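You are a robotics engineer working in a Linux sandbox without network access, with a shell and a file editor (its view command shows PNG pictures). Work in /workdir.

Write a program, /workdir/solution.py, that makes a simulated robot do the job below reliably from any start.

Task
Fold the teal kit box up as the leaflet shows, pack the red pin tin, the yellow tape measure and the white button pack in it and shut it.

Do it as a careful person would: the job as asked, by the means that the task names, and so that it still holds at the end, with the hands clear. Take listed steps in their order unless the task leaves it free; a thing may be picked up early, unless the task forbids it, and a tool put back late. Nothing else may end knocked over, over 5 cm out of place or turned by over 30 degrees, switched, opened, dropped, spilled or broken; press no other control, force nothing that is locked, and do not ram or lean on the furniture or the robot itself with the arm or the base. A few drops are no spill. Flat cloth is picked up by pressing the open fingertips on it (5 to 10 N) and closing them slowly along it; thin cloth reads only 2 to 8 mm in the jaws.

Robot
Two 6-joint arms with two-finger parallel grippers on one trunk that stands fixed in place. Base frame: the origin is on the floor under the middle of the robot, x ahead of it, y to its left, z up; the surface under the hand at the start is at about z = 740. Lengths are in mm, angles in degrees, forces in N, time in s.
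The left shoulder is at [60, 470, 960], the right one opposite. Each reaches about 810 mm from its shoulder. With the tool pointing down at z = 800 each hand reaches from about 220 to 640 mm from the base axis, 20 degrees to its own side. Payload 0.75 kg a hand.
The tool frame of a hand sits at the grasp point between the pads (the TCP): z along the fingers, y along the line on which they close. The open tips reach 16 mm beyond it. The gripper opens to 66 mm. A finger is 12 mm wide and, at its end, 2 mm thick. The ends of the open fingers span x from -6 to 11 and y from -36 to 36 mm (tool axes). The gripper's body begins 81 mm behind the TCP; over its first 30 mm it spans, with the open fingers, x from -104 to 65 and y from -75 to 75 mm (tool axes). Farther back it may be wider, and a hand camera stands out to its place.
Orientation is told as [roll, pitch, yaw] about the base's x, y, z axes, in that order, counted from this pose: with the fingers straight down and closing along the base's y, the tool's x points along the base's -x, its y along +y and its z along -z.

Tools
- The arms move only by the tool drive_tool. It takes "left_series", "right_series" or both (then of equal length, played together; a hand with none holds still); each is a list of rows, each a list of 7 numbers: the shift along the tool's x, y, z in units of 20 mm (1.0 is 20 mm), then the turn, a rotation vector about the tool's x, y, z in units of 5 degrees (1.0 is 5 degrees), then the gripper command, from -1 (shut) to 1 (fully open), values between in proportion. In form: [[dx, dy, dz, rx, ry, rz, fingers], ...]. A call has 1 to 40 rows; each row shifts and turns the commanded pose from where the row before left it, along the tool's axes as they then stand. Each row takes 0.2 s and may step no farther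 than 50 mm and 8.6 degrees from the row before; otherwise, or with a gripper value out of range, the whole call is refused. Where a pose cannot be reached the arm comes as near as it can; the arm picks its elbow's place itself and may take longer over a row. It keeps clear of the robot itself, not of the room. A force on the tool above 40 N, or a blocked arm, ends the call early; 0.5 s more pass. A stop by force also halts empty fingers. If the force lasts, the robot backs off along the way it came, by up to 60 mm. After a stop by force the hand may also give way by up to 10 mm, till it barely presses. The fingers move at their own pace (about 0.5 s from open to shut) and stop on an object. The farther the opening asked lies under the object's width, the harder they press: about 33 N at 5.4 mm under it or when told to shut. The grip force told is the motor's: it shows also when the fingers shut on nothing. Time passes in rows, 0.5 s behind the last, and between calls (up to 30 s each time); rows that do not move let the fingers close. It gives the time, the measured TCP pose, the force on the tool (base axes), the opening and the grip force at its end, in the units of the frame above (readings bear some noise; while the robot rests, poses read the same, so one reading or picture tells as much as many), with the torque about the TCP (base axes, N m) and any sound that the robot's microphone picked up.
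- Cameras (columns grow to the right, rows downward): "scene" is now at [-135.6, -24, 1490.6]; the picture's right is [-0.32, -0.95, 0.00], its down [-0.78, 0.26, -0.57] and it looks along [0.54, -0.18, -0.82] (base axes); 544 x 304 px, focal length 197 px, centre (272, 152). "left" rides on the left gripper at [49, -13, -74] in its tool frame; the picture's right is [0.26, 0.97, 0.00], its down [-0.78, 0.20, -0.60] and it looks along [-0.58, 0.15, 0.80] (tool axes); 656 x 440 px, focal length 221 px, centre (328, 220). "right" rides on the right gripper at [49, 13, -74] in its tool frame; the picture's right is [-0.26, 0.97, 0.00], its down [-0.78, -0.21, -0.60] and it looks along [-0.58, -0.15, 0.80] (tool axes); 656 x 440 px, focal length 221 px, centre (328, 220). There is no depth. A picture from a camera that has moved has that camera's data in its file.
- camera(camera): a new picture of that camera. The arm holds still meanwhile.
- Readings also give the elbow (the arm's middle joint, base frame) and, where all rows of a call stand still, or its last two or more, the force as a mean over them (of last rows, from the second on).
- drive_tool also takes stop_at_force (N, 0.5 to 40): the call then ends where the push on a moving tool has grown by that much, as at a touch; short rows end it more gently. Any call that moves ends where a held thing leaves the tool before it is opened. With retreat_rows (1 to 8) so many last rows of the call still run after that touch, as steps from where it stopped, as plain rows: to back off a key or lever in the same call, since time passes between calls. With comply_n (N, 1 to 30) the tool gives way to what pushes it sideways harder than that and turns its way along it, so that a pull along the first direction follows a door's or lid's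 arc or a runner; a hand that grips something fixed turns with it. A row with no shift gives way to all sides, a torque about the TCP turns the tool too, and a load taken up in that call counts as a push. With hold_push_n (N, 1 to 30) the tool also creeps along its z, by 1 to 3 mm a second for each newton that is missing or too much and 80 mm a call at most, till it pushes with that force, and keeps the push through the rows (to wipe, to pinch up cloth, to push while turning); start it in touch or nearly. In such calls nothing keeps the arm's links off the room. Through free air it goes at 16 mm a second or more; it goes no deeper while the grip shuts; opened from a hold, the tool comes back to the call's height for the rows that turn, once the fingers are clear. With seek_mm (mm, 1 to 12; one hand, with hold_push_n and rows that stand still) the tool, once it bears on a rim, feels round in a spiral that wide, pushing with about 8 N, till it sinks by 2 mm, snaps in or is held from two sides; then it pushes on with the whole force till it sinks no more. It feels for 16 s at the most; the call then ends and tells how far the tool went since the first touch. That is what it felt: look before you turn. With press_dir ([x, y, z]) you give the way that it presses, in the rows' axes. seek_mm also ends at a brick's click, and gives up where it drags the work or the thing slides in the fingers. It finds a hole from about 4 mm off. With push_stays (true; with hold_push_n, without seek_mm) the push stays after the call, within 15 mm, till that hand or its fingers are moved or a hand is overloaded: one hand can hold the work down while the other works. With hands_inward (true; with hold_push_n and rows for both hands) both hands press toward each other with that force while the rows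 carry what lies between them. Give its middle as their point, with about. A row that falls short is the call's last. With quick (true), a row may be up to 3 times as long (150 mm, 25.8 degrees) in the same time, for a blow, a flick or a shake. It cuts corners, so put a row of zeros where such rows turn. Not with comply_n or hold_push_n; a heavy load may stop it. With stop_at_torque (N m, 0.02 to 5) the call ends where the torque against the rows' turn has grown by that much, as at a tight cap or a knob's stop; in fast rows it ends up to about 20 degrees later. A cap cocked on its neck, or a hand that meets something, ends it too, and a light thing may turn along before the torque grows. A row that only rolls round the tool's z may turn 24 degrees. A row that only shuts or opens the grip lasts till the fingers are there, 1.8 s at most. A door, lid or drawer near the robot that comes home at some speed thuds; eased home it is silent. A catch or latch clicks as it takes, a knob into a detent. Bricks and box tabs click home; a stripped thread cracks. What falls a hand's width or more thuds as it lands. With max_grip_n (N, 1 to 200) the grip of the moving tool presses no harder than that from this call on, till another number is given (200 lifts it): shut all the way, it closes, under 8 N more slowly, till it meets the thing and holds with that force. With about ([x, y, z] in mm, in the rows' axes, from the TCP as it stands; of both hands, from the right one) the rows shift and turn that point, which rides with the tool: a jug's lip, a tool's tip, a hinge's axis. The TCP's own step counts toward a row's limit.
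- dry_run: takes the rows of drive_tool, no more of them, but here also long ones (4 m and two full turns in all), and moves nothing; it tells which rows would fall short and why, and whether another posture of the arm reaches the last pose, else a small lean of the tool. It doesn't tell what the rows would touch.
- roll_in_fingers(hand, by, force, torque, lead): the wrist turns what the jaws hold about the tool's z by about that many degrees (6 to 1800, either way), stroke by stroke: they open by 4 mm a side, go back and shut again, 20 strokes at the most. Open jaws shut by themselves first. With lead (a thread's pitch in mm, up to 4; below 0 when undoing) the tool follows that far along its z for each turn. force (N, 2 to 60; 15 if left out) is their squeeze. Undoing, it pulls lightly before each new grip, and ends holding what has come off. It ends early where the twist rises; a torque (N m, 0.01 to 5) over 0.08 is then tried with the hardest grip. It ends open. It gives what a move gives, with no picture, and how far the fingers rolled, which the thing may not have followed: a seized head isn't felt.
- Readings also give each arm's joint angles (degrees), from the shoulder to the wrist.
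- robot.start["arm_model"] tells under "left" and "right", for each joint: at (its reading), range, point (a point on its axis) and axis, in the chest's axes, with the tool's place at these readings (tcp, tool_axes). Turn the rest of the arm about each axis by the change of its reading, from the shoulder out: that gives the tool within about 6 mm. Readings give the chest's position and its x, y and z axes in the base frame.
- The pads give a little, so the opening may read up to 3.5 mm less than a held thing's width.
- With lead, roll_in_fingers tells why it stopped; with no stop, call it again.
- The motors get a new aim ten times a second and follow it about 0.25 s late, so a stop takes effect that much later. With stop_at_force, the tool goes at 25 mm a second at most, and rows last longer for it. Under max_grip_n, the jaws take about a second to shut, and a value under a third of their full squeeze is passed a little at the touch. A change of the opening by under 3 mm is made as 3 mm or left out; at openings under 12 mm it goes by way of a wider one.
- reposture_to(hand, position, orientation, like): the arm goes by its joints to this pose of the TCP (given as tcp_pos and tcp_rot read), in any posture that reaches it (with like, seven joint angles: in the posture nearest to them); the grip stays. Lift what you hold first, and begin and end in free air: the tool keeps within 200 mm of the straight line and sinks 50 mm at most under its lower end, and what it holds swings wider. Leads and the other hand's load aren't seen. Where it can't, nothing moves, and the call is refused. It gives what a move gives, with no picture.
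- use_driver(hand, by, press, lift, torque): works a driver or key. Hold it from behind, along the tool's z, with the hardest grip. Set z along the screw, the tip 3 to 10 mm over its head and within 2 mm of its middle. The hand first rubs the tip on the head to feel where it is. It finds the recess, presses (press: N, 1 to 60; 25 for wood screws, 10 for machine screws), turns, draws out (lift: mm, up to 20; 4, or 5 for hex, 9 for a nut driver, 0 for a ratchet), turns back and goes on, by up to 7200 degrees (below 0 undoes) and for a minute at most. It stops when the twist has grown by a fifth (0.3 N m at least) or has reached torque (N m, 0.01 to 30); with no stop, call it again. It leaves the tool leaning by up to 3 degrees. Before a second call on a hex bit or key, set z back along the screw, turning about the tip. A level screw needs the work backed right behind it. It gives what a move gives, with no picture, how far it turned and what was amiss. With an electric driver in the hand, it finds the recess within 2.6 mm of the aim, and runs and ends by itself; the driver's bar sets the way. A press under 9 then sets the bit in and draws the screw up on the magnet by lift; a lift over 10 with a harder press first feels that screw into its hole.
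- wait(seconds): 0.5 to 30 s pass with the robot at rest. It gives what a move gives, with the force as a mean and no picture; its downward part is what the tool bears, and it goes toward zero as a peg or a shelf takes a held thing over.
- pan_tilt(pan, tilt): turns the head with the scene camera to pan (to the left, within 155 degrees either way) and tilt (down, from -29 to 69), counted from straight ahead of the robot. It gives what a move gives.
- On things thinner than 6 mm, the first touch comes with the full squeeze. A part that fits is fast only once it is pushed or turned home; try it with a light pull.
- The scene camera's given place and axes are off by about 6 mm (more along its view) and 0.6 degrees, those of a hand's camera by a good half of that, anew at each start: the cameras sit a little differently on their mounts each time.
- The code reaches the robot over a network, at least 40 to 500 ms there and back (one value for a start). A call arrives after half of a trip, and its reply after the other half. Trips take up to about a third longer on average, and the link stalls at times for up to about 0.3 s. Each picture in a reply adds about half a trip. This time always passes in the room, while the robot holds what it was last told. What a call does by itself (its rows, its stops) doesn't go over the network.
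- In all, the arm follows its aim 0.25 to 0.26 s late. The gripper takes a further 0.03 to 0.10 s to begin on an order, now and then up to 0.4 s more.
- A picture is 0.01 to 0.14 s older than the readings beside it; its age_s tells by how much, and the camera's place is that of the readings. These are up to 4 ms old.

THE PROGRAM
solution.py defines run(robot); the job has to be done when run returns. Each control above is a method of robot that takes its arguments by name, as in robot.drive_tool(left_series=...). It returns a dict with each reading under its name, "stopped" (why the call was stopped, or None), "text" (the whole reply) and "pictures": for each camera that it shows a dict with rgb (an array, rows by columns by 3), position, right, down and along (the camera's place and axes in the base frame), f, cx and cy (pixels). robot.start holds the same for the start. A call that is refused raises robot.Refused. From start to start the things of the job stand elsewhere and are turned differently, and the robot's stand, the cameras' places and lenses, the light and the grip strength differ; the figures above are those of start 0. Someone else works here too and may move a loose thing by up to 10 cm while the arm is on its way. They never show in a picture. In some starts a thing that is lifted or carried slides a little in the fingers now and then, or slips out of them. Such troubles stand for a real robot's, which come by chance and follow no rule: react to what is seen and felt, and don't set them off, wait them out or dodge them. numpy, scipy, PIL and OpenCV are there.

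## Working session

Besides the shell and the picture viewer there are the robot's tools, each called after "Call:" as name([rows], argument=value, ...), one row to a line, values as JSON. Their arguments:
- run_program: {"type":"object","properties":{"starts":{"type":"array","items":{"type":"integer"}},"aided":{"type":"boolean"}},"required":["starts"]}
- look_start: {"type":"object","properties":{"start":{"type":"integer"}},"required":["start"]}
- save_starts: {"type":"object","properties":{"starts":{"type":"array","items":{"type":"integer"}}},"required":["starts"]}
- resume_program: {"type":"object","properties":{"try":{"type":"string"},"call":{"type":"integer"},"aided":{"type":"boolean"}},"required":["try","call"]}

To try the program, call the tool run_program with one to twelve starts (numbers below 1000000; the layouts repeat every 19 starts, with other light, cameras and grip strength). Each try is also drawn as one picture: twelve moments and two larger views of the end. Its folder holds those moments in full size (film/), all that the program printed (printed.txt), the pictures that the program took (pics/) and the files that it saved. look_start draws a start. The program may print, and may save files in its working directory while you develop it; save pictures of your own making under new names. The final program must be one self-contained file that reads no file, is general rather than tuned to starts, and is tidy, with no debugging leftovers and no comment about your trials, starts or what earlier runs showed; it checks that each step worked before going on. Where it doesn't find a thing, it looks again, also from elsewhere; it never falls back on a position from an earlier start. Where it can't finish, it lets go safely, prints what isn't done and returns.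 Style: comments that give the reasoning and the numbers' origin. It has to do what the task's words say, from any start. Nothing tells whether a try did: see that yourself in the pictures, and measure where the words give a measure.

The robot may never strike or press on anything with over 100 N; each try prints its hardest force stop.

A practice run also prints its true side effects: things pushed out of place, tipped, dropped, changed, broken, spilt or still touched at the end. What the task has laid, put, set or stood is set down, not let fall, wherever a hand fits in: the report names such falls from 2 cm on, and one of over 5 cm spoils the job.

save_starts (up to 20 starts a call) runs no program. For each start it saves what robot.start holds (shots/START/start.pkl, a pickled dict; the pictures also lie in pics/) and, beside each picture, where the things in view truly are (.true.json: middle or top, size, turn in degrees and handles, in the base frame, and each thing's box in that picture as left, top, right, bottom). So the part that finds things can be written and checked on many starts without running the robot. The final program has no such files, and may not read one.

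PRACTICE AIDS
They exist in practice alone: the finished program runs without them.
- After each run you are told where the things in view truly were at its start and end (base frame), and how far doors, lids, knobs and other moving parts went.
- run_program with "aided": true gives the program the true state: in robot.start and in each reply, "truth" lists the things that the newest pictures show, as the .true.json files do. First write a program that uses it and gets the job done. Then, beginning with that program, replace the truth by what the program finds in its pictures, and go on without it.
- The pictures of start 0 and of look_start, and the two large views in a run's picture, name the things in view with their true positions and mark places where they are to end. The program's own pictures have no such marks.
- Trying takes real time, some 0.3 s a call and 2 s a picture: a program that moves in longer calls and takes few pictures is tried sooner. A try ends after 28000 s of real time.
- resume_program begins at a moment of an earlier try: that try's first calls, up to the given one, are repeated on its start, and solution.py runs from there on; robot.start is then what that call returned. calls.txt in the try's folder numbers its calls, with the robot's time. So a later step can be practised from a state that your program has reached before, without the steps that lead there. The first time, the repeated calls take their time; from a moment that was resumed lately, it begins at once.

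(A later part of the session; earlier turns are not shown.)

```bash
cd /workdir/dev; cat src/f_stroke.py src/j_job.py
```

```text
# ---------------------------------------------------------------------------------------------
# Folding a flap with one hand. One fingertip pins the card just inside the crease, the other takes
# the flap's edge, and the hand leans over about the first; so the blank is not pushed about.
# ---------------------------------------------------------------------------------------------
# A crease that was bent to an angle springs back to SET_SHARE of what lay beyond SET_FROM degrees.
SET_SHARE, SET_FROM = 0.6, 14.0
# A crease's spring (N mm for each degree and each mm of its length).
CREASE_STIFFNESS = 0.047
# At a greater lean the rail of the fingers would come down on the card.
MOST_LEAN = 50.0
# Under this angle a flap's rim sticks to the finger that presses on it (friction 0.7); above, it slides.
STICKING = 33.0
# A fingertip sinks into what it presses on by 1 mm for 17 N. With the outer tip so much lower than the inner
# one (mm), it bears two thirds of the load, and so reaches down to the very bottom of a flat flap's rim.
DIP = 3.5
# For each flap: where along its crease it may be taken, the heading of a hand that closes across it, and its span.
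GRIPS = {'far': ((0, 55, -55), -90, 51), 'near': ((0, 55, -55), -90, 51),
         'far wing': ((-205, -240), -90, 43), 'near wing': ((205, 240), -90, 43), 'tuck': ((0, 40, -40), 0, 44)}


def set_after(bend):
    return SET_SHARE * (bend - SET_FROM)


def crease_moment(name, now, bend):
    """What it takes (N mm) to bend a crease that rests at one angle to another."""
    panel = PANELS[name]
    return CREASE_STIFFNESS * np.ptp(panel.outline @ panel.axis[:2]) * max(bend - max(now, set_after(bend)), 0)


class Stroke:
    """One stroke on a flap, at a place along its crease."""

    def __init__(self, box, name, along):
        panel, (_, heading, self.span) = PANELS[name], GRIPS[name]
        self.name, self.set = name, max(box[name], 0.0)
        self.outward, self.axis = box.R @ panel.outward, box.R @ panel.axis
        self.crease = box.at(*(panel.crease + along * panel.axis)[:2], CARD)
        self.upright = aim(box['yaw'] + heading, 90)
        if self.set < STICKING:
            # The open jaws have to span the inner tip's inset and the flap, with some mm to spare.
            self.inset = min(62 - self.span * cos(self.set), 15)
            self.opening = self.inset + self.span * cos(self.set) + 3.5
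        else:
            # The outer tip has to come down beyond the flap's edge, which is less sure when it is raised.
            beyond = self.span * cos(self.set) + 4 + 4 * sin(self.set)
            self.inset = min(FULL_OPENING - beyond, 42)
            self.opening = min(self.inset + beyond + 1, FULL_OPENING)
        # A new crease takes 4 N at the rim, and a fingertip holds on a rim with 0.3 of the squeeze.
        self.squeeze = np.interp(self.set, [2, 10], [16, 8])
        self.lean = np.interp(self.inset, [26, 42], [MOST_LEAN, 42])
        self.hover = self.pose(-3, self.opening, 0).but(opening=FULL_OPENING).free(80)

    def pose(self, lean, opening, press, bend=0.0, drag=0.0, outer=0.0):
        """The inner tip is on the card, and the hand drags away from the flap with so many N. The outer tip
        bears a share of the press."""
        turn = rot(self.axis, lean)
        half = turn @ self.outward * opening / 2
        # As the flap leans over, the outer tip's push passes ever nearer to the inner tip.
        moment = crease_moment(self.name, self.set, bend) * np.clip(1 + self.inset * cos(bend) / 40, 0, 1)
        return Pose(self.crease - self.inset * self.outward + half, turn @ self.upright, opening,
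                    -press * Z - drag * self.outward, np.cross(half, press * Z) * (1 - 2 * outer) + self.axis * moment)

    def pinned_at(self, pose):
        """Takes the crease to lie by the inner tip of a pose; the blank moves with that tip."""
        self.crease = self.crease + (pose.finger(-self.outward) + self.inset * self.outward - self.crease) * [1, 1, 0]

    def opening_for(self, lean, bend):
        """The opening at which the outer finger holds the flap at an angle, by its face or else by its tip."""
        crease = vec(self.inset * cos(lean) - CARD / 2 * sin(lean), -self.inset * sin(lean) - CARD / 2 * cos(lean))
        along = vec(cos(bend - lean), sin(bend - lean))
        root = crease + CARD / 2 * vec(along[1], -along[0])
        edge = root + self.span * along
        tip = root + along * min(self.span, -root[1] / max(along[1], 0.01))
        return max(edge[0] - 0.1 * edge[1], tip[0])

    def holding(self, lean, bend, press, drag=0.0, under=0.0, outer=0.0):
        """The jaws hold the flap at an angle, and are asked for so many mm less than that takes."""
        opening = self.opening_for(lean, bend)
        return self.pose(lean, opening, press, bend, drag, outer).but(opening=opening - under)

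    def carried(self, lean):
        """The flap's angle at a lean, while its edge sticks to the finger where it was caught."""
        sine = (self.span * sin(self.set) + self.inset * sin(lean)) / self.span
        return max(self.set, lean + min(np.degrees(np.arcsin(min(sine, 1))), 60))


def strokes_on(name):
    """The step of folding a flap: the strokes that it takes from here on, at any place along the crease."""
    def step(box):
        points = raised(box, [part for part, panel in PANELS.items() if name in (part, panel.parent)])
        for hand in HANDS if name in ('far', 'near') else ('left',):
            for along in GRIPS[name][0]:
                now, last = Stroke(box, name, along), Stroke(box.but({name: max(box[name], 70)}), name, along)
                poses = [now.hover, now.pose(-3, now.opening, 20, outer=0.5),
                         *(now.holding(lean, now.carried(lean), 16) for lean in (17, 34, now.lean)), last.holding(last.lean, 140, 14)]
                yield Way((hand, along), {hand: poses}, clearance(poses, points))
    return step


class Folder(Placer):
    # The hand's true lean is known to a degree or so; what a failed catch shows of it goes into the next.
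    dip = DIP

    def set_astride(self, hand, stroke):
        """Sets the fingertips down on both sides of a flat flap. Gives the lean and the press, or None if it is stopped."""
        body, arm = self.body, self.arms[hand]
        lean, press = -np.degrees(self.dip / stroke.opening), 13
        for again in (False, True, True):
            if not body.move(hand, stroke.pose(lean, stroke.opening, press, outer=0.6), step=4):
                return None
            # The force that is read includes the joints' friction, and must stay well under the robot's stop at 40 N.
            press = np.clip(press + 28 - length(arm.force), 12, 22)
            lack = self.dip - (arm.pose.finger(-stroke.outward) - arm.pose.finger(stroke.outward))[2]
            if again and abs(lack) < 0.4:
                break
            lean -= np.clip(1.3 * lack, -1.2, 1.2)
        return lean, press

    def catch_rim(self, hand, stroke):
        """The inner tip pulls the rim against the outer finger. Gives the press that it then has, or None if that fails."""
        body, arm = self.body, self.arms[hand]
        if stroke.set > 8:
            press = 13
            body.move(hand, stroke.pose(0, stroke.opening, press), step=4)
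            catch = [stroke.holding(0, stroke.set, press, 2, under) for under in (-2, 0, 2, 5, 8, 11, 11, 11)]
        else:
            astride = self.set_astride(hand, stroke)
            if astride is None:
                return None
            lean, press = astride
            catch = [stroke.holding(lean + more, stroke.set, press, 3, under, outer) for more, under, outer in
                     ((0.6, 0, 0.3), (0.6, 3, 0.3), (0, 3, 0.6), (0, 6, 0.6), (0, 13, 0.6), (0.7, 13, 0.4), (1.5, 13, 0.15), (2.2, 13, 0), (3, 13, 0))]
        if not body.play({hand: catch}, max_grip_n=stroke.squeeze):
            return None
        if body.reply[hand + '_gripper_force'] < 2:
            # If the hand has gone outward, the inner tip has slid over the card; if not, the outer one over the rim.
            self.dip = np.clip(self.dip + (-1.4 if (arm.pose.p - catch[-1].p) @ stroke.outward > 3 else 0.7), 0.5, 5.5)
            return None
        stroke.inset = np.clip(stroke.inset + arm.opening + 1 - stroke.opening_for(0, stroke.set), 3, 22)
        stroke.pinned_at(arm.pose)
        return press

    def lean_over(self, hand, stroke, press):
        """The jaws squeeze the rim so hard that friction lifts it as the hand leans; hardest and slowest till a new crease
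        has given, at about 20 degrees. Gives the lean that is reached and whether the rim came along."""
        stages = [(stroke.squeeze, np.arange(2, 28, 2.5)), (7, (30, 35, 40, 45, 50))]
        for squeeze, leans in stages if stroke.set < 8 else [(stroke.squeeze, (2, 6, 11, 16, 21, 26, 32, 38, 44, 50))]:
            path = [stroke.holding(a, stroke.carried(a), press - max(a - 25, 0) / 5, 3, 8) for a in leans]
            if not self.body.play({hand: path}, max_grip_n=squeeze) or self.body.reply[hand + '_gripper_force'] < 1.5:
                return leans[-1], False
        return leans[-1], True

    @guarded
    def lift(self, name, hand, along):
        """Raises a flap from the table. Each lean leaves it higher, so the next catches its rim further up on the finger."""
        body, arm, stroke = self.body, self.arms[hand], Stroke(self.box, name, along)
        start, crease = stroke.pose(-3, stroke.opening, 0), stroke.crease
        self.expect({name: self.box[name]}, moved=12)
        body.fly(hand, start.free(10 + stroke.span * sin(stroke.set)), within=1.8)
        body.move(hand, start, step=4)
        press = self.catch_rim(hand, stroke)
        if press:
            lean, caught = self.lean_over(hand, stroke, press)
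            # A leaning fingertip bites into the card. So it stays where it is till the hand is upright again.
            stroke.pinned_at(arm.pose)
            body.move(hand, stroke.pose(lean * 0.6, arm.opening + 3 * caught, 6), stroke.pose(0, arm.opening + 9 * caught, 3), step=20)
            self.box = self.box.placed(self.box.placing + stroke.crease - crease)
            if caught:
                self.expect({name: set_after(stroke.carried(lean))})
            else:
                self.dip = min(self.dip + 0.4, 5.5)
        here = arm.pose.but(opening=arm.goal.opening)
        body.move(hand, here, here.free(8), here.but(opening=FULL_OPENING).free(16), step=6)
        body.fly(hand, stroke.hover.shifted(stroke.crease - crease))
        self.observe(hand)

    @guarded
    def stroke(self, name, hand, along, bend, squeeze):
        """Takes a flap that stands steeply enough to slide on the finger, and bends it far over."""
        body, arm, stroke = self.body, self.arms[hand], Stroke(self.box, name, along)
        lean, reached, start = stroke.lean, stroke.carried(stroke.lean), stroke.pose(-2, stroke.opening, 0)
        body.fly(hand, start.free(stroke.span * sin(stroke.set) + 12), within=1.5)
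        body.fly(hand, start.free(10), step=10, within=2.5)
        # A side's ears meet the walls' panels at 140 degrees, and are bent back a little.
        self.expect({ear: self.box[ear] - 6 for ear in EARS if PANELS[ear].parent == name}, 15)
        self.expect({name: max(stroke.set, min(set_after(bend), 85))}, moved=12)
        body.move(hand, start, stroke.pose(0, stroke.opening, 16), step=4)
        path = [stroke.holding(a, stroke.carried(a), 16 - a / 25) for a in np.linspace(0, lean, 11)]
        if body.move(hand, *path, step=16, max_grip_n=18):
            folding = [stroke.holding(lean, a, 14) for a in np.arange(bend, min(reached, bend - 1), -6)[::-1]]
            body.play({hand: body.path(hand, folding, 10) + folding[-1:] * 3}, max_grip_n=squeeze)
        # A leaning fingertip that is driven into the card sticks in it. So the press comes off before the jaws open.
        wide = np.minimum(stroke.opening_for(lean, reached) + vec(0, 6, 14), FULL_OPENING)
        for _ in range(3):
            if body.release(hand, stroke.pose(lean, arm.opening, 2).but(opening=arm.goal.opening), stroke.pose(lean, wide[0], 2), step=5):
                break
        body.move(hand, stroke.pose(lean - 22, wide[1], 5), stroke.pose(lean - 32, wide[2], 0), stroke.pose(8, stroke.opening, 0).free(8), step=12)
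        body.fly(hand, stroke.hover)
        self.observe(hand)

    def lift_flap(self, name, later):
        self.dip = DIP
        for _ in range(14):
            if self.box[name] >= STICKING:
                return
            self.lift(name, *self.get_ready(strokes_on(name), later))
        if self.box[name] < STICKING:
            raise Failed(f'the {name} flap does not come off the table')

    def fold(self, name, strokes, enough, bend, squeeze, later):
        """Strokes a flap till some strokes have left it at a sufficient angle; a second one adds about 5 degrees."""
        for _ in range(strokes + 3):
            self.lift_flap(name, later)
            self.stroke(name, *self.get_ready(strokes_on(name), later), bend, squeeze)
            strokes -= self.box[name] >= enough
            if not strokes:
                break
        if self.box[name] < enough - 5:
            raise Failed(f'the {name} flap does not stay folded')


# ---------------------------------------------------------------------------------------------
# The job.
# ---------------------------------------------------------------------------------------------
def survey_poses(hand, box, higher):
    """Poses from which a hand sees the flat blank. They differ in every joint, so that each joint's zero shows."""
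    s = SIDE[hand]
    x, y = np.clip(box['x'], 250, 480), np.clip(box['y'], -100, 270) + (60 if hand == 'left' else -30)
    return [Pose((max(x + dx, 290), y + dy * s, z + higher), R, FULL_OPENING) for dx, dy, z, R in (
        (-20, 90, 900, aim(-90 * s, 90, 15 * s)), (-20, 20, 850, aim(-80 * s, 60, 90 * s)), (-40, 20, 870, aim(0, 105)),
        (10, 20, 850, aim(-60 * s, 55, -100 * s)), (-10, 60, 850, aim(-90 * s, 80)))]


class Job(Packer):
    def swing_to(self, hand, pose):
        """Before the room is known: takes a hand, high over the table, to a pose or the nearest that it reaches. Tells whether it got there."""
        arm = self.arms[hand]
        shifts = np.stack(np.meshgrid(np.arange(-60, 21, 10), np.arange(0, 241, 20) * SIDE[hand], (0, 20, 40)), -1).reshape(-1, 3)
        lack = np.maximum(10 - self.own_margin(hand, pose.shifted(shifts))[0], 0)
        try:
            self.body.fly(hand, *arm.swing(arm.goal, pose.shifted(shifts[np.argmin(length(shifts * [2, 1, 2]) + 50 * lack)]))[1:], step=32)
        except Stopped:
            return False
        return True

    def survey(self):
        """Finds the flat blank, calibrates both arms on it, and finds the leaflet and the board."""
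        body = self.body
        views = [View(name, picture) for name, picture in body.robot.start['pictures'].items()]
        for higher in (0, 15, 30):
            box = search_blank(sum(card_map(view, view.given) * (1 if view.name == 'scene' else 0.3) for view in views), np.arange(-60, 61, 3))[1]
            self.swing_to('right', self.PARK['right'])
            views = []
            for hand in HANDS:
                views += [body.look(hand) for pose in survey_poses(hand, box, higher) if self.swing_to(hand, pose)]
                self.swing_to(hand, self.PARK[hand])
            overview = [body.look('right'), body.look('scene')]
            views.append(overview[1])
            if len(views) < 9:
                continue
            # Someone may have moved the blank meanwhile; then the views do not agree, and are taken anew.
            cals, body.scene_error, self.box, misses = calibrate(views, box)
            if sum(len(miss) >= 50 and np.median(np.abs(miss)) < 1 for miss in misses) < len(views) - 2:
                continue
            for hand, arm in self.arms.items():
                arm.cal = cals[hand]
                arm.goal = arm.pose
            self.leaflet = Leaflet.find([(view, body.camera(view)) for view in views], self.box)
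            self.board = Board.find([(view, body.camera(view)) for view in overview])
            if self.leaflet and self.board:
                return
        raise Failed('the blank, the leaflet and the board cannot all be made out')

    def fold_sides(self):
        self.fold('far', 2, 70, 170, 200, [strokes_on('near')])
        self.fold('near', 2, 70, 170, 200, [ear_step(EARS[0])])

    def fold_ears(self):
        for i, name in enumerate(EARS):
            self.fold_ear(name, [*map(ear_step, EARS[i + 1:]), crease_step, roll_step])

    def fold_flaps(self):
        """The lid's flaps are creased while it still lies on the table, which then backs them."""
        later = [strokes_on('near wing'), strokes_on('tuck')]
        self.fold('far wing', 2, 80, 165, 24, later)
        self.fold('near wing', 2, 80, 165, 24, later[1:])
        self.fold('tuck', 1, 45, 115, 24, [])

    def stand_back(self):
        self.park('right')
        self.arms['right'].correct(0 * Z)
        self.board = Board.find([self.sight('right'), self.sight('scene')]) or self.board
        for name in SIZES:
            self.find_thing(name)
        self.fold_back([*map(self.pack_step, SIZES), shut_step])

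    def pack_all(self):
        self.park('left')
        for name in SIZES:
            self.pack(name)


def run(robot):
    job = Job(Body(robot))
    steps = [('finding the box', job.survey), ('folding the sides up', job.fold_sides), ('folding the ears in', job.fold_ears),
             ('locking the front wall', job.lock_front), ("folding the lid's flaps", job.fold_flaps),
             ('standing the back wall up', job.stand_back), ('packing', job.pack_all), ('shutting the lid', job.shut)]
    try:
        while steps:
            steps[0][1]()
            steps.pop(0)
        print('The box is folded, packed and shut.')
    except (Failed, robot.Refused) as trouble:
        print(f'Stopped, since {trouble}. Not done: {", ".join(words for words, _ in steps)}.')
        job.withdraw()
```

```bash
cd /workdir/dev; cat src/g_tray.py
```

```text
# ---------------------------------------------------------------------------------------------
# The ears and the front wall: one hand holds the floor down while the other folds.
# ---------------------------------------------------------------------------------------------
# How far an ear is bent, and the angle at which it then has to rest. The front wall pushes its ears the rest of the way.
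# The back wall cannot: by then the sides are locked upright, and it would jam under an ear that stuck out.
EAR_BEND, EAR_REST = {'front': 155.0, 'back': 168.0}, {'front': 62.0, 'back': 83.0}
# The slope of the hand that goes under the front flap; at a lesser one its rail would meet the things on the board.
WEDGE, FLATTEST = 48.0, 33.0
# The top of the front wall is bent so far beforehand; a little further, the flap would meet the hand that holds the wall.
TOP_BEND = 118.0
# From this sum of its three creases on, the front wall is rolled over and its tabs are on the floor; home, it is 270.
FRONT, ROLLED = ('front', 'top', 'inner'), 255.0


def holding(box, hand, v, elevation, push, spin=0):
    """A hand that comes along the blank from its own side and presses on the middle line of the floor."""
    return touching(box.at(0, v, CARD), aim(box['yaw'] - 90 * SIDE[hand], elevation, spin), box.R @ push)


def ear_bend(name):
    return EAR_BEND[name.split()[1]]


def ear_start(box, name):
    """An angle that lies well behind an ear. One that is still unfolded may have been bent back, which is hard to see."""
    return min(box[name], 75) - 15 if box[name] > 30 else min(box[name], -10) - 17


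def ear_hands(name):
    """The hand that pushes an ear, and the one that holds the floor."""
    return HANDS if 'back' in name else HANDS[::-1]


def ear_poses(box, name, angles, elevations):
    """The open hand straddles an ear's end, and the tip of its outer finger takes the ear round. It pushes
    low down and far out: a push at the rim would fold the side, on which the ear hangs, instead.
    The hand may start steeper than it goes on, which keeps its rail over the deck."""
    panel, lever, poses = PANELS[name], 47.0, []
    s, t = np.sign(panel.outline[0])
    for angle in angles:
        bent = box.but({name: angle, panel.parent: np.interp(angle, [30, 90], [box[panel.parent], 87])})
        R = aim(box['yaw'] - 90 * t + s * t * np.interp(angle, [60, 135, 168], [0, 35, 44]), np.interp(angle, [-15, 25], elevations))
        finger, upper = R[:, 1] * np.sign(R[:, 1] @ box.R[:, 0] * s), R[:, 0] * np.sign(R[2, 0])
        tip = bent.at(s * np.interp(angle, [0, 60, 140], [107, 113, 102]), t * (EAR_CREASE + lever), 0, name) - 4.7 * upper
        opening = np.interp(angle, [-10, 20, 90], [58, 39, 16])
        push = bent.inward(name) * crease_moment(name, box[name], angle) / lever - Z * np.interp(angle, [60, 100], [0, 2])
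        poses.append(Pose(tip - finger * opening / 2, R, opening, push))
    return poses


def ear_step(name):
    def step(box):
        pusher, holder = ear_hands(name)
        # Planned for upright sides, also while they still lie flat.
        box = box.but({side: max(box[side], 80) for side in ('far', 'near')})
        points = raised(box, [name, PANELS[name].parent])
        start = ear_start(box, name)
        for elevations in ((55, 55), (63, 63), (80, 55), (80, 63)):
            poses = ear_poses(box, name, (start, *np.maximum(start, (5, 25, 60)), 100, ear_bend(name)), elevations)
            holds = [holding(box, holder, 45 * SIDE[holder], steep, -17 * Z) for steep in (50, 62)]
            # Once the front wall stands, the right hand holds the box down by that.
            for hold in holds if box['front'] < 60 else [on_ridge(box, (0, -21))]:
                yield Way((elevations, hold), {pusher: [poses[0].free(65), *poses], holder: [hold.free(70), hold]},
                          min(clearance(poses, points), clearance([hold], raised(box))) + 6)
    return step


def front_angle(box):
    return sum(box[name] for name in FRONT)


def on_flap(box, elevation, finger, tip, opening, push):
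    """The right hand comes along the blank and closes in its direction. The tip of its upper finger (1) or
    of its lower one (-1) is at a point."""
    R = aim(box['yaw'] + 90, elevation, -90)
    half = R[:, 1] * np.sign(R[:, 1] @ box.R[:, 1]) * finger * opening / 2
    return Pose(tip - half, R, opening, push, np.cross(half, push))


def bent_front(box, front, top, inner):
    return box.but(front=front, top=top, inner=inner)


def front_view(box):
    """Where the right hand waits and looks while it works on the front."""
    return Pose(box.at(0, -175, 125), aim(box['yaw'] + 90, 58, -90), FULL_OPENING)


def floor_hold(box):
    """The left hand holding the floor down. It leans toward the front, against the push that the other hand gives."""
    return holding(box, 'left', 60, 44, vec(0, -1.5, -18))


def with_ears(box):
    """The box as it will be once its sides and ears are folded."""
    return box.but({side: max(box[side], 80) for side in ('far', 'near')}).but({ear: max(box[ear], 70) for ear in EARS})


def wall_hold(box):
    """The left hand reaching through between the ears, and holding the front wall flat on the table."""
    return holding(box, 'left', -102, 46, vec(0, -1.5, -20))


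def wedge_pose(box):
    """The lower fingertip of the right hand under the rim of the front flap, as that lies while the front wall is flat."""
    rim = box.but(front=0).at(0, INNER_END, 0, 'inner')
    tip = rim + 12 * box.R[:, 1] + Z * (max(rim[2] - 16, TABLE + 2.5) - rim[2])
    return on_flap(box, WEDGE, -1, tip, 36, 0 * Z)


def raising_pose(box, front, top, force):
    """The lower fingertip pushing on the inner wall. Of the creases that are free, the one farthest away gives."""
    bent = bent_front(box, front, top, box['inner'] + 2 * force)
    return on_flap(box, WEDGE, -1, bent.at(0, INNER_END + 13, 0, 'inner'), 36, force * bent.inward('inner'))


def creasing_pose(box, top, force):
    """The shut right hand pushing the flap over, beside the left hand's fingers."""
    bent = bent_front(box, 0, top, box['inner'] + 2 * force)
    return touching(bent.at(-36, INNER_CREASE - 27, 0, 'inner'), aim(box['yaw'] + 90, 42, -90), force * bent.inward('inner'), Z)


def crease_step(box):
    box = with_ears(box)
    floor, wall, wedge = floor_hold(box), wall_hold(box), wedge_pose(box)
    right = [front_view(box), wedge.shifted(-26 * Y), raising_pose(box, 0, 66, 3), creasing_pose(box, TOP_BEND, 4)]
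    for elevation in (80, 65):
        for side, s in (('far', 1), ('near', -1)):
            pinch = Pose(box.at(s * (HALF_WIDTH + 28), 0, CARD / 2, side), aim(box['yaw'] - 90, elevation), 28)
            way = Way(pinch, {'left': [pinch.free(70), floor, wall], 'right': right},
                      min(clearance([pinch], raised(box, [side])), clearance([floor], raised(box))) + 6)
            way.poses['left'].append(pinch)
            yield way


def rolling_pose(box, front, top, inner, radius, push, lean):
    """The upper fingertip on the inner wall, so many mm from its crease, and the lower one on the front wall. The fingers'
    faces part by 6 degrees each, so the hand goes beyond the upright to lay the lower one flat on the wall."""
    bent, V = bent_front(box, front, top, inner), box.R[:, 1]
    tip, wall = bent.at(0, INNER_CREASE - radius, 0, 'inner'), bent.inward('front')
    across = tip - bent.at(0, -HALF_DEPTH - 36, 0, 'front')
    elevation = np.clip(angle_of(across @ V, across[2]), FLATTEST, 95)
    opening = across @ wall / ((sin(elevation) * V + cos(elevation) * Z) @ wall)
    pose = on_flap(box, elevation, 1, tip, np.clip(opening, 9, FULL_OPENING), box.R @ vec(0, *push))
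    # A lean to the side saves reach when the hand is steep; when it is flat, it would straighten the wrist.
    return pose.but(R=pose.R @ rot(Y, -lean * np.interp(elevation, [50, 90], [0, 1])))


def standing_pose(box, front, force):
    """The lower finger under the top of the front wall; the flap passes between the open jaws."""
    bent, elevation = box.but(front=front), np.interp(front, [25, 85], [46, FLATTEST])
    corner, slope = bent.at(0, TOP_CREASE, 0, 'front'), max(front, elevation)
    tip = corner + box.R @ vec(0, cos(slope), -sin(slope)) * min(12, (corner[2] - TABLE - 2) / sin(slope))
    return on_flap(box, elevation, -1, tip, FULL_OPENING, force * bent.inward('front'))


def rolling_poses(box, lean):
    """The jaws roll the top and the inner wall over the ears. The front wall has to stand first: an inner wall that
    came down on the ears before would drag them inward and then jam on them. For the same reason the flap is let up
    once, after it has pushed the ears level. In the end the upper tip is at the wall's very rim, since the tabs rub
    hard on the floor before they reach their slots."""
    bend = box['top'] + box['inner']
    rolling = [rolling_pose(box, front, top, inner, radius, (2, -down), lean) for front, top, inner, radius, down in (
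        (86, 58, 2, 27, 0.3), (88, 70, 3, 31, 1), (89, 82, 4, 34, 2), (90, 90, 7, 36, 4), (88, 68, 3, 35, 0), (89, 84, 5, 37, 2),
        (90, 90, 16, 38, 6), (90, 86, 36, 39, 6), (90, 86, 52, 40, 5), (90, 88, 62, 43, 6), (90, 90, 65, 46, 7))
        if top + inner > bend + 3 or inner > 50]
    standing = [standing_pose(box, front, 2.6) for front in np.linspace(box['front'], 88, 5)]
    return [standing[0].free().shifted(-75 * standing[0].R[:, 2]), standing[0].free(), *standing[1:], *rolling]


def roll_step(box):
    box = with_ears(box)
    if box['top'] + box['inner'] < 45:
        box = bent_front(box, 10, 55, 0)
    hold, points = floor_hold(box), raised(bent_front(box, 90, 90, 90), [*FRONT, *EARS])
    for lean in (0, 8, 16, 22):
        poses = rolling_poses(box, lean)
        yield Way(lean, {'left': [hold.free(70), hold], 'right': [front_view(box), poses[1], *poses[5:-3], poses[-1]]},
                  min(clearance([hold], raised(box)), clearance(poses[-1:], points)) + 6)


def on_ridge(box, push):
    """The right hand lying on the top of the front wall, which a fingertip would slip off."""
    R = aim(box['yaw'] + 90, FLATTEST)
    return Pose(box.at(0, -72, WALL + CARD + 0.5) + 14 * R[:, 2] + 10.4 * R[:, 0] * np.sign(R[2, 0]), R, 0, box.R @ vec(0, *push))


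class Tray(Folder):
    @guarded
    def push_ear(self, name, elevations, hold):
        body, box, (pusher, holder) = self.body, self.box, ear_hands(name)
        poses = ear_poses(box, name, np.linspace(ear_start(box, name), ear_bend(name), 25), elevations)
        self.press(holder, hold.placed(box.placing))
        body.fly(pusher, poses[0].free(65), poses[0], step=12, within=2)
        self.expect({name: min(set_after(ear_bend(name)), 88)}, moved=10)
        body.follow(pusher, poses[1:] + poses[-1:] * 2, every=4, limit=(12, 10))
        # The way back stays low, so that the finger does not lift the ear and tip the side.
        low = self.arms[pusher].goal.p[2]
        back = [pose.free(low - pose.p[2]) for pose in ear_poses(box, name, np.linspace(ear_bend(name), 60, 6), elevations)]
        body.move(pusher, *back, back[-1].free(30), step=10)
        body.fly(pusher, back[-1].free(85))
        self.let_go(holder)
        self.observe(pusher, holder)

    def fold_ear(self, name, later):
        for _ in range(4):
            self.push_ear(name, *self.get_ready(ear_step(name), later))
            if self.box[name] > EAR_REST[name.split()[1]]:
                return
        if self.box[name] < 55:
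            raise Failed(f'the {name} does not stay folded')

    def get_under_front(self, pinch):
        """The flat flap offers no hold. So the left hand tips the blank up by a side, and the right puts a finger under it."""
        body, box, V = self.body, self.box, self.box.R[:, 1]
        wedge, pinch = wedge_pose(box), pinch.placed(box.placing)
        body.fly('right', wedge.shifted(-34 * V).free(30), wedge.shifted(-26 * V), within=2)
        if box.at(0, INNER_END, 0, 'inner')[2] > TABLE + 16:
            body.fly('right', wedge, step=8, within=2.5)
            return
        shut = pinch.but(opening=0)
        body.fly('left', pinch.free(32), pinch, step=12)
        body.play({'left': [shut] * 6}, max_grip_n=12)
        body.move('left', shut.free(42), step=10)
        body.fly('right', wedge, step=8, within=2.5)
        body.move('left', shut.free(3), pinch.free(3), pinch.free(4), pinch.free(50), step=8)

    @guarded
    def crease_front(self, pinch):
        """Breaks the front wall's crease, and bends the first crease of its top far over. Of the top's two creases, the one
        that has been bent further stays the softer. It has to be the first: a top that lags leaves the tabs too high."""
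        body, box, V = self.body, self.box, self.box.R[:, 1]
        self.expect({name: box[name] for name in FRONT}, moved=15)
        self.get_under_front(pinch)
        if box['front'] < 8:
            self.press('left', floor_hold(box))
            body.follow('right', [raising_pose(box, a, box['top'] + 4, 1.6) for a in np.linspace(8, 56, 6)], every=3, limit=(5, 6), step=8)
            body.move('right', raising_pose(box, 35, box['top'], 0), raising_pose(box, 15, box['top'], 0), wedge_pose(box), step=14)
            self.let_go('left', 45)
        wall = wall_hold(box)
        body.fly('left', wall.free(70), wall.free(22), within=2)
        body.move('left', wall.free(), wall, step=4)
        body.follow('right', [raising_pose(box, 0, a, 3) for a in np.linspace(box['top'] + 8, 66, 6)], every=3, limit=(5, 6), step=7)
        back = [raising_pose(box, 0, a, 0) for a in (50, 34)]
        clear = creasing_pose(box, 36, 0).shifted(-32 * V)
        body.move('right', *back, back[-1].shifted(-30 * V), clear, clear, step=12)
        body.follow('right', [creasing_pose(box, a, 4) for a in np.linspace(50, TOP_BEND, 8)], every=2, limit=(10, 8), step=8)
        body.move('right', *[creasing_pose(box, a, 0) for a in (100, 75, 55)], creasing_pose(box, 55, 0).shifted(-25 * V), step=12)
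        self.expect({'front': 10, 'top': 55})
        self.expect({'inner': box['inner']}, 8)
        self.leave_front()

    def leave_front(self):
        self.body.fly('right', front_view(self.box))
        self.let_go('left', 70)
        self.observe(*HANDS)

    def pinch_front(self, astride):
        """Shuts the jaws on the rolled wall, which brings the tabs over their slots. Tells whether they got so far."""
        body, arm, V = self.body, self.arms['right'], self.box.R[:, 1]
        # They shut about the outer finger, with hardly a push downward, which would only add to the tabs' friction.
        here = astride.but(p=arm.pose.p, push=2 * V - 3 * Z)
        shut = here.shifted((9 - arm.opening) / 2 * V).but(opening=0)
        body.play({'right': [here] * 3 + [here.toward(shut, share) for share in np.linspace(0.1, 1, 10)] + [shut] * 2}, max_grip_n=200)
        # A hard pinch holds the inner wall up by friction; under a light one it is drawn down. The jaws then open about
        # the inner finger, or else the tabs would spring back short of their slots.
        shut, width, arm.ahead = shut.but(p=arm.pose.p, twist=0 * Z), arm.opening, np.zeros(3)
        body.play({'right': [shut.but(push=-down * Z) for down in (3, 5, 7, 9, 9, 9, 9)]}, max_grip_n=10)
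        loose = [shut.shifted(-more / 2 * V).but(opening=width + more, push=-2.5 * V - 5 * Z) for more in (0, 4, 8, 12, 12, 12)]
        body.play({'right': [pose.but(opening=before.opening) for pose, before in zip(loose, [shut] + loose)]})
        here = arm.pose.but(opening=40)
        body.move('right', here, here.but(opening=50).free(65), step=8)
        return width < 12

    def press_ridge(self):
        """The tabs stand over their slots, and a push on the wall's top sends them home."""
        body, ridge = self.body, on_ridge(self.box, (0, 0))
        body.fly('right', ridge.free(30), ridge.free(10), within=2)
        for down in (8, 16, 23):
            body.move('right', on_ridge(self.box, (2, -down)), step=4)
        self.let_go('right')
        self.expect(dict.fromkeys(FRONT, 90), 12)

    @guarded
    def roll_front(self, lean):
        body, arm, V, poses = self.body, self.arms['right'], self.box.R[:, 1], rolling_poses(self.box, lean)
        self.press('left', floor_hold(self.box))
        if front_angle(self.box) < ROLLED:
            body.heard = ''
            body.fly('right', poses[0], step=16, within=2.5)
            body.fly('right', poses[1].shifted(-14 * poses[1].R[:, 2]), step=10, within=2)
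            self.expect({'front': 52, 'top': 55, 'inner': 40}, moved=12)
            body.follow('right', poses[1:], limit=(6, 9), step=6, max_grip_n=20)
            for _ in range(3):
                if arm.pose.p[2] > poses[-1].p[2] + 1.5:
                    body.follow('right', poses[-1:] * 2, limit=(6, 12))
        else:
            beside = poses[-1].free().shifted(-9 * V)
            self.go('right', beside.free(65), within=2)
            body.move('right', beside, poses[-1].free(), step=6)
        if self.pinch_front(poses[-1]):
            self.expect({'front': 90, 'top': 76, 'inner': 103, 'far': 88, 'near': 88, 'far front ear': 90, 'near front ear': 90}, 12)
        body.fly('right', front_view(self.box))
        self.observe('right')
        if front_angle(self.box) >= ROLLED:
            self.press_ridge()
        self.leave_front()

    def lock_front(self):
        """The tabs click as they go home."""
        self.body.heard = ''
        for _ in range(8):
            if self.box['top'] + self.box['inner'] < 45:
                self.crease_front(self.get_ready(crease_step, [roll_step]))
            else:
                self.roll_front(self.get_ready(roll_step))
            if 'click' in self.body.heard and front_angle(self.box) >= ROLLED:
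                self.locked = ('far', 'near', *FRONT, 'far front ear', 'near front ear')
                self.box = self.box.but(dict.fromkeys(self.locked, 89.5))
                return
        raise Failed('the front wall does not lock')
```

```bash
cd /workdir/dev; cat src/h_lid.py src/i_pack.py
```

```text
# ---------------------------------------------------------------------------------------------
# The back wall and the lid.
# ---------------------------------------------------------------------------------------------
LIFTED = 58.0
# With the lid folded so far, the tuck flap's rim is 20 mm over the front wall. It clears that wall from 100 degrees on.
AJAR, TUCKED = 62.0, 112.0


def made_up(box):
    """The box as it will be once its front is locked and the lid's flaps are folded."""
    return box.but({name: max(box[name], 88) for name in ('far', 'near', 'front', 'top', 'inner', 'far wing', 'near wing')},
                   tuck=max(box['tuck'], 45))


def lifting_pose(box, wing, back, opening):
    """The left hand on a wing, by which it lifts the lid. It pulls outward as well, so that the lid's own crease stays straight."""
    bent, s = box.but(back=back), np.sign(PANELS[wing].outward[0])
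    R = aim(box['yaw'] - 90, 62 + back + box['lid'])
    pull = (1.8 * bent.inward('back') + 2.5 * bent.frame('back')[1][:, 1]) * (back > box['back'])
    return Pose(bent.at(s * (WING_CREASE + 22), 195, CARD / 2, wing), R, opening, pull)


def lid_pose(box, back, lid, radius, force):
    """The shut left hand pushing on the lid from behind, so many mm from its crease."""
    bent = box.but(back=back, lid=lid)
    R = aim(box['yaw'] - 90, np.interp(back + lid, [40, 90, 160], [18, 32, 55]))
    return touching(bent.at(0, LID_CREASE + radius, 0, 'lid'), R, force * bent.inward('lid'), bent.inward('lid'))


def behind_lid(box, radius):
    start = lid_pose(box, box['back'], box['lid'], radius, 0)
    return [start.shifted(60 * box.R[:, 1]), start.shifted(12 * box.R[:, 1])]


def closing_pose(box, back, lid, force, brace=0.0):
    """The upper fingertip of the left hand on the lid, and the lower one behind the back wall. That keeps the wall upright,
    which the wings need to pass the ears, and braces the box against a push from the front."""
    bent, V = box.but(back=back, lid=lid), box.R[:, 1]
    tip = bent.at(0, LID_CREASE + 48, 0, 'lid')
    across = tip - bent.at(0, HALF_DEPTH + 38, 0, 'back')
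    # While the lid still overhangs, the hand lies flat and half shut, to fit in between it and the table.
    R = aim(box['yaw'] - 90, max(angle_of(-across @ V, across[2]), np.clip(back + lid - 27, 12, 24)), 90)
    opening = np.interp(back + lid, [55, 100], [14, length(across)])
    half, push = R[:, 1] * np.sign(R[:, 1] @ (Z - V)) * opening / 2, force * bent.inward('lid')
    return Pose(tip - half, R, opening, push - brace * V, np.cross(half, push + brace * V))


def closing_start(box):
    start = closing_pose(box, box['back'], box['lid'], 0)
    return [start.shifted(box.R @ vec(0, 75, 25)), start.shifted(16 * box.R[:, 1])]


def tuck_pose(box, lid, tuck):
    """The shut right hand pushing on the tuck flap from the front."""
    bent, radius = box.but(back=90, lid=lid, tuck=tuck), 23
    force = min(crease_moment('tuck', box['tuck'], tuck), 125) / radius
    return Pose(bent.at(0, TUCK_CREASE + radius, 0, 'tuck') - 2 * bent.inward('tuck'), aim(box['yaw'] + 90, 45, -90), 0, force * bent.inward('tuck'))


def on_lid(box, down):
    return touching(box.at(0, -52, WALL + CARD), aim(box['yaw'] + 90, 50, -90), -down * Z)


def back_step(box):
    box = made_up(box)
    rest, upright = box.but(back=max(box['back'], set_after(LIFTED))), box.but(back=92)
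    pushing = [*behind_lid(rest, 122), lid_pose(box, 92, 0, 122, 2)]
    for wing in ('far wing', 'near wing'):
        lifting = [lifting_pose(box, wing, box['back'], 28).free(70)] + [lifting_pose(box, wing, a, 0) for a in (0, LIFTED)]
        for v, elevation, spin in ((20, 56, -90), (8, 64, -90), (20, 56, 0), (-5, 76, -90), (-5, 70, 0)):
            hold = holding(box, 'right', v, elevation, -14 * Z, spin)
            yield Way((wing, hold), {'left': lifting + pushing if box['back'] < 18 else pushing, 'right': [hold.free(80), hold]},
                      clearance([hold], raised(upright)) + 4)


def shut_step(box):
    box = made_up(box)
    if box['back'] < 25:
        box = box.but(back=45, lid=10)
    left = [*closing_start(box), closing_pose(box, 90, 30, 4), closing_pose(box, 90, 88, 10)]
    right = [on_ridge(box, (0, 0)).free(50), on_ridge(box, (3, -14)), tuck_pose(box, AJAR, 40), tuck_pose(box, 77, 100)]
    yield Way((), {'left': left, 'right': right}, AMPLE)


class Lid(Tray):
    def lift_lid(self, wing):
        body, box = self.body, self.box
        start = lifting_pose(box, wing, box['back'], 28)
        body.fly('left', start.free(32), within=2)
        body.fly('left', start, step=10)
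        body.play({'left': [start.but(opening=0)] * 6}, max_grip_n=14)
        body.follow('left', [lifting_pose(box, wing, a, 0) for a in np.linspace(box['back'], LIFTED, 9)[1:]], every=4, limit=(6, 6), step=12)
        down = [lifting_pose(box, wing, a, 0).free() for a in np.linspace(LIFTED, set_after(LIFTED), 4)]
        loose = down[-1].but(opening=30)
        body.move('left', *down, loose, loose, loose.shifted(-55 * loose.R[:, 2]), step=12)
        self.expect({'back': set_after(LIFTED)})

    @guarded
    def raise_back(self, wing, hold):
        body = self.body
        self.press('right', hold.placed(self.box.placing))
        self.expect({'back': self.box['back'], 'lid': self.box['lid']}, 8, 4)
        if self.box['back'] < 18:
            self.lift_lid(wing)
            self.go('left', behind_lid(self.box, 122)[0])
            self.observe(*HANDS)
        box = self.box
        if box['back'] >= 18:
            angles = [(a, box['lid'] + 10) for a in np.linspace(box['back'], 90, 7)] + [(90, 22), (90, 32)]
            body.fly('left', behind_lid(box, 122)[1], within=3)
            body.follow('left', [lid_pose(box, a, lid, 122, a / 50) for a, lid in angles], every=3, step=12)
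            self.expect({'back': 41, 'lid': 9}, 9, 4)
            body.move('left', *[lid_pose(box, a, lid, 122, 0) for a, lid in np.linspace((90, 32), (40, 8), 6)],
                      behind_lid(self.box, 122)[0], step=16)
        self.let_go('right', 80)
        body.fly('right', front_view(box))
        self.observe(*HANDS)

    def fold_back(self, also):
        """Stands the back wall up, where there is room for some later steps too."""
        for again in (False, False, True, True):
            for ear in EARS[1:3]:
                if self.box['back'] < 18 and (again or self.box[ear] < EAR_REST['back']):
                    self.push_ear(ear, *self.get_ready(ear_step(ear), [back_step]))
            self.raise_back(*self.get_ready(back_step, (), also))
            if self.box['back'] > 30:
                return
        raise Failed('the back wall does not stay up')

    @guarded
    def push_shut(self):
        body, box, V, (left, right) = self.body, self.box, self.box.R[:, 1], self.arms.values()
        self.press('right', on_ridge(box, (3, -14)))
        self.expect({'back': box['back'], 'lid': 40, 'tuck': box['tuck']}, moved=12)
        body.fly('left', closing_start(box)[1], step=12, within=2.5)
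        # The back wall has to stand before the wings come down, which is from 43 degrees of the lid on.
        rising = np.linspace((box['back'], box['lid'] + 6), (90, max(box['lid'] + 6, 30)), 6)
        body.follow('left', [closing_pose(box, back, lid, 2.5) for back, lid in rising], every=2, limit=(8, 8), step=9)
        body.follow('left', [closing_pose(box, 91, lid, 4, 1.5) for lid in (36, 42, 49, 56)], limit=(8, 8), step=6, max_grip_n=20)
        self.let_go('right', 6)
        body.follow('left', [closing_pose(box, 90, AJAR, 4)] * 2, limit=(8, 8))
        first = tuck_pose(box, AJAR, box['tuck'] - 35).free()
        body.fly('right', right.goal.shifted(-62 * V), first.shifted(vec(0, 0, 6) - 42 * V), first, step=12, within=2)

        def both(lid, tuck, force):
            """A step of both hands, each led on by what it lacks."""
            pusher = tuck_pose(box, lid, tuck)
            poses = {'left': closing_pose(box, 90, lid, force, 0.7 * pusher.push @ V), 'right': pusher}
            body.play({hand: body.path(hand, [pose.shifted(self.arms[hand].ahead)], 4) for hand, pose in poses.items()})
            for hand, pose in poses.items():
                self.arms[hand].ahead = np.clip(self.arms[hand].ahead + 0.6 * (pose.p - self.arms[hand].pose.p), -9, 9)

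        for tuck in (*np.linspace(box['tuck'], TUCKED, 5), TUCKED):
            both(AJAR, tuck, 3.5)
        for lid, tuck in ((66, 112), (70, 112), (73, 110), (76, 106), (78, 101), (80, 94)):
            both(lid, tuck, 5)
        # The flap's rim is now behind the front wall. It is let spring against that, or it would come down on the things.
        here = right.pose.but(opening=0)
        body.play({'left': body.path('left', [closing_pose(box, 90, 80, 5.5).shifted(left.ahead)], 2),
                   'right': body.path('right', [here.free(2).shifted(-8 * V), here.free(16).shifted(-32 * V)], 5)})
        body.follow('left', [closing_pose(box, 90, lid, force) for lid, force in ((84, 7), (88, 9))], limit=(8, 8))
        body.fly('right', right.goal.free(30), on_lid(box, 0).free(36), step=12)
        for down in (0, 8, 17):
            body.move('right', on_lid(box, down), step=4)
        self.let_go('left', 4)
        body.fly('left', left.goal.but(opening=FULL_OPENING).shifted(box.R @ vec(0, 10, 25)), left.goal.shifted(box.R @ vec(0, 90, 80)), step=12)
        self.let_go('right', 10)
        body.fly('right', front_view(box))
        self.expect({'back': 89, 'lid': 91, 'tuck': 89})
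        self.observe(*HANDS)

    def shut(self):
        for _ in range(2):
            self.get_ready(shut_step)
            self.push_shut()
            if self.box['back'] + self.box['lid'] > 170 and self.box['lid'] > 84:
                return
        raise Failed('the lid does not stay shut')


# ---------------------------------------------------------------------------------------------
# Packing, which is the right hand's work.
# ---------------------------------------------------------------------------------------------
# Where each may lie in the box, as (u, v, direction of its length). These leave room for the fingers
# beside it, and for the wings and the tuck flap along the walls.
SLOTS = {TIN: ((-41, 24, 0), (-33, 29, 90)), TAPE: ((-24, -34, 90),), PACK: ((33, 10, 90), (39, 10, 0))}
# The share of its outline that has to show, out of the box and in it. Bright patches of the table can make up half of the white pack's.
SHOWS = {TIN: (0.55, 0.5), TAPE: (0.55, 0.5), PACK: (0.66, 0.4)}
# The things weigh under 1 N, and the pack is a light carton.
LIGHT_GRIP = 12.0


class Packer(Lid):
    def __init__(self, body):
        super().__init__(body)
        self.things = {}

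    def in_box(self, points):
        return np.all(np.abs(self.box.local(points)[..., :2]) < (HALF_WIDTH, HALF_DEPTH), -1)

    def spot(self, name, sights, reach, hidden=0.0):
        """Looks for a thing within reach mm of its last place, and in the box. Gives it if it shows, but for a hidden share."""
        def level(inside):
            def heights(placings):
                points = np.c_[placings[:, :2], on_table(placings)]
                height = TABLE + CARD if inside else np.where(self.board.gap(points[:, None]) < 0, BOARD_TOP, TABLE)
                return np.where(self.in_box(points) == inside, height, np.nan)
            return heights

        last, best = self.things.get(name, Thing(name, self.board.centre, 0)), (1 - hidden, None)
        for inside, middle, span in ((False, last.foot, reach), (True, self.box.origin, 72)):
            if inside == self.in_box(last.foot) or reach > 100 and name in self.things:
                thing, share = Thing.find(name, sights, level(inside), (*middle[:2], last.yaw), (span, span, 90), inside)
                if share / SHOWS[name][inside] > best[0]:
                    best = (share / SHOWS[name][inside], thing)
        return best[1]

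    def find_thing(self, name):
        """Looks for a thing from where the right hand is, and then from over the board, the box and the way between."""
        thing = self.spot(name, [self.sight('right')], 135 if name in self.things else 200)
        for share, heading in ((0, 0), (1, 70), (0.5, 30), (0, 60), (0.5, 90), (1, 20)):
            if thing is None:
                over = self.board.centre + (self.box.origin - self.board.centre) * share
                lookout = Pose(over + rot(Z, heading) @ vec(-50, 0, 170), aim(heading, 90), FULL_OPENING)
                if self.margin('right', lookout) > 0 and self.route('right', lookout):
                    self.go('right', lookout)
                thing = self.spot(name, [self.sight('right'), self.sight('scene')], 300)
        if thing is None:
            raise Failed(f'the {name} cannot be found')
        self.things[name] = thing

    def best_pick(self, thing, tilt):
        """The margin, and the turn and lean with which the right hand best takes a thing at a tilt."""
        def rated(turn, lean):
            pick = self.pick_pose(thing, turn, tilt, lean)
            margin = min(AMPLE, *(self.margin('right', pose, False) for pose in (pick, pick.free(80))))
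            if self.in_box(thing.foot):
                margin = min(margin, clearance([pick], raised(self.box)) + 8)
            return margin - abs(lean) / 2 - abs(self.arms['right'].joints(pick)[5]) / 100 + 1, turn, lean

        turns = range(0, 360, 180 if thing.length > thing.width else 45)
        return max(rated(turn, lean) for turn in turns for lean in (0, 7, -7, 14, -14))

    def pick_pose(self, thing, turn, tilt, lean):
        return thing.grip(thing.yaw + turn, tilt, thing.width + 10 if self.in_box(thing.foot) else FULL_OPENING, lean)

    def pack_step(self, name):
        """Its settings are the grip's turn, tilt and lean, and the slot with the hand's heading there."""
        picks = {tilt: self.best_pick(self.things[name], tilt) for tilt in (0, 12, -12, 25, -25)}

        def step(box):
            box = made_up(box).but(back=max(box['back'], 46))
            points = raised(box)
            for tilt, (reach, turn, lean) in picks.items():
                for u, v, yaw in SLOTS[name]:
                    for heading in (yaw, yaw + 180):
                        put = Thing(name, box.at(u, v, CARD), yaw).grip(heading, tilt, SIZES[name][1] + 7)
                        yield Way(((turn, tilt, lean), (u, v, heading)), {'right': [put.free(85), put]}, min(reach, clearance([put], points) + 8))
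        return step

    def reach_for(self, name):
        """Brings the open hand to just over a thing, and looks at it on the way, since it may be moved meanwhile.
        Gives the settings of the step."""
        self.arms['right'].correct(0 * Z)
        for attempt in range(5):
            (margin, way), before = self.choose(self.pack_step(name)), self.things[name]
            if margin < -12:
                raise Failed(f'the right hand cannot bring the {name} into the box')
            self.go('right', self.pick_pose(before, *way.settings[0]).free(90))
            self.find_thing(name)
            pick = self.pick_pose(self.things[name], *way.settings[0])
            if self.arms['right'].goal.steps_to(pick.free(90), 30) == 1:
                self.body.fly('right', pick.free(36), within=2)
                # From so near, the fingers hide a part of it; the look only tells that it is still there.
                if self.spot(name, [self.sight('right')], 9, 0.3) or attempt:
                    return way.settings
        raise Failed(f'the {name} does not stay in sight')

    def holds(self, name):
        """The pads give by up to 3.5 mm."""
        return -5 < self.arms['right'].opening - SIZES[name][1] < 3 and self.body.reply['right_gripper_force'] > 3

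    def slid(self, slot, put):
        """How far a thing has slid in the jaws, as the hand's camera shows, from where it would lie in its slot."""
        due, sights = slot.foot + self.arms['right'].pose.p - put.p, [self.sight('right')]
        thing, share = max((Thing.find(slot.name, sights, lambda placings: np.full(len(placings), due[2] - down),
                                       (*due[:2], slot.yaw), (18, 18, 0), True) for down in (-4, 0, 4, 8, 12)), key=lambda pair: pair[1])
        # So near, and half hidden by the fingers, it is placed to 4 mm only; and it cannot have slid toward a finger.
        slid = thing.foot - due
        return slid * (share > 0.4 and abs(slid @ put.R[:, 1]) < 3 and length(slid) > 6.5)

    def set_down(self, pose):
        """Lowers what the hand holds till it bears a little, and lets go."""
        body, shut = self.body, pose.but(opening=0)
        body.fly('right', shut.free(58), within=1.5)
        body.fly('right', shut.free(9), step=8, within=2)
        body.move('right', shut.but(push=-3 * Z), step=3)
        body.play({'right': [pose.but(p=self.arms['right'].pose.p)] * 5})
        body.fly('right', pose.free(20), pose.free(95), step=10)

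    def carry(self, name, tilt, place):
        """Takes the thing that is held over the box, and sets it into its slot unless it slips out on the way.
        It has settled square to the jaws, so the hand no longer leans."""
        u, v, heading = place
        for _ in range(4):
            slot = Thing(name, self.box.at(u, v, CARD), self.box['yaw'] + heading)
            put = slot.grip(slot.yaw, tilt, slot.width + 7)
            if self.body.looked and self.sure and self.arms['right'].goal.steps_to(put.but(opening=0).free(85), 20) == 1:
                self.set_down(put.shifted(-self.slid(slot, put)))
                self.things[name] = slot
                return
            self.go('right', put.but(opening=0).free(85))
            self.observe('right')
            if not self.holds(name):
                return self.body.move('right', self.arms['right'].goal.but(opening=FULL_OPENING), step=10)
        raise Stopped('the box cannot be made out')

    @guarded
    def bring(self, name):
        body, (grip, place) = self.body, self.reach_for(name)
        pick = self.pick_pose(self.things[name], *grip)
        body.fly('right', pick.free(30), within=1.5)
        body.fly('right', pick, step=8)
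        body.play({'right': [pick.but(opening=0)] * 8}, max_grip_n=LIGHT_GRIP)
        if not self.holds(name):
            return body.move('right', pick, pick, pick.free(90), step=8)
        try:
            body.fly('right', pick.but(opening=0).free(85), step=14)
            self.carry(name, grip[1], place)
        except Stopped:
            if self.holds(name):
                self.go('right', pick.but(opening=0).free(85))
                self.set_down(pick)
            raise

    def lies_well(self, name, leeway):
        """Whether a thing leaves room for the wings and the tuck flap; and, by lying near a slot, for the things that follow it."""
        thing = self.things[name]
        outline = self.box.local(thing.foot + np.c_[plan_of(name), 0 * plan_of(name)[:, 0]] @ rot(Z, thing.yaw).T)
        turned = [abs(sin(thing.yaw - self.box['yaw'] - yaw)) * (thing.length > thing.width) for _, _, yaw in SLOTS[name]]
        off = min(length(thing.foot - self.box.at(u, v, CARD)) + turn * thing.length / 3 for (u, v, _), turn in zip(SLOTS[name], turned))
        return np.all(np.abs(outline[:, :2] - (0, 3)) < vec(81, 67) + leeway / 3) and (name == PACK or off < 10 + leeway)

    def pack(self, name):
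        for leeway in (0, 0, 3, 6, 10):
            self.bring(name)
            self.observe('right')
            self.find_thing(name)
            if self.lies_well(name, leeway):
                return
        raise Failed(f'the {name} does not get to its place in the box')
```

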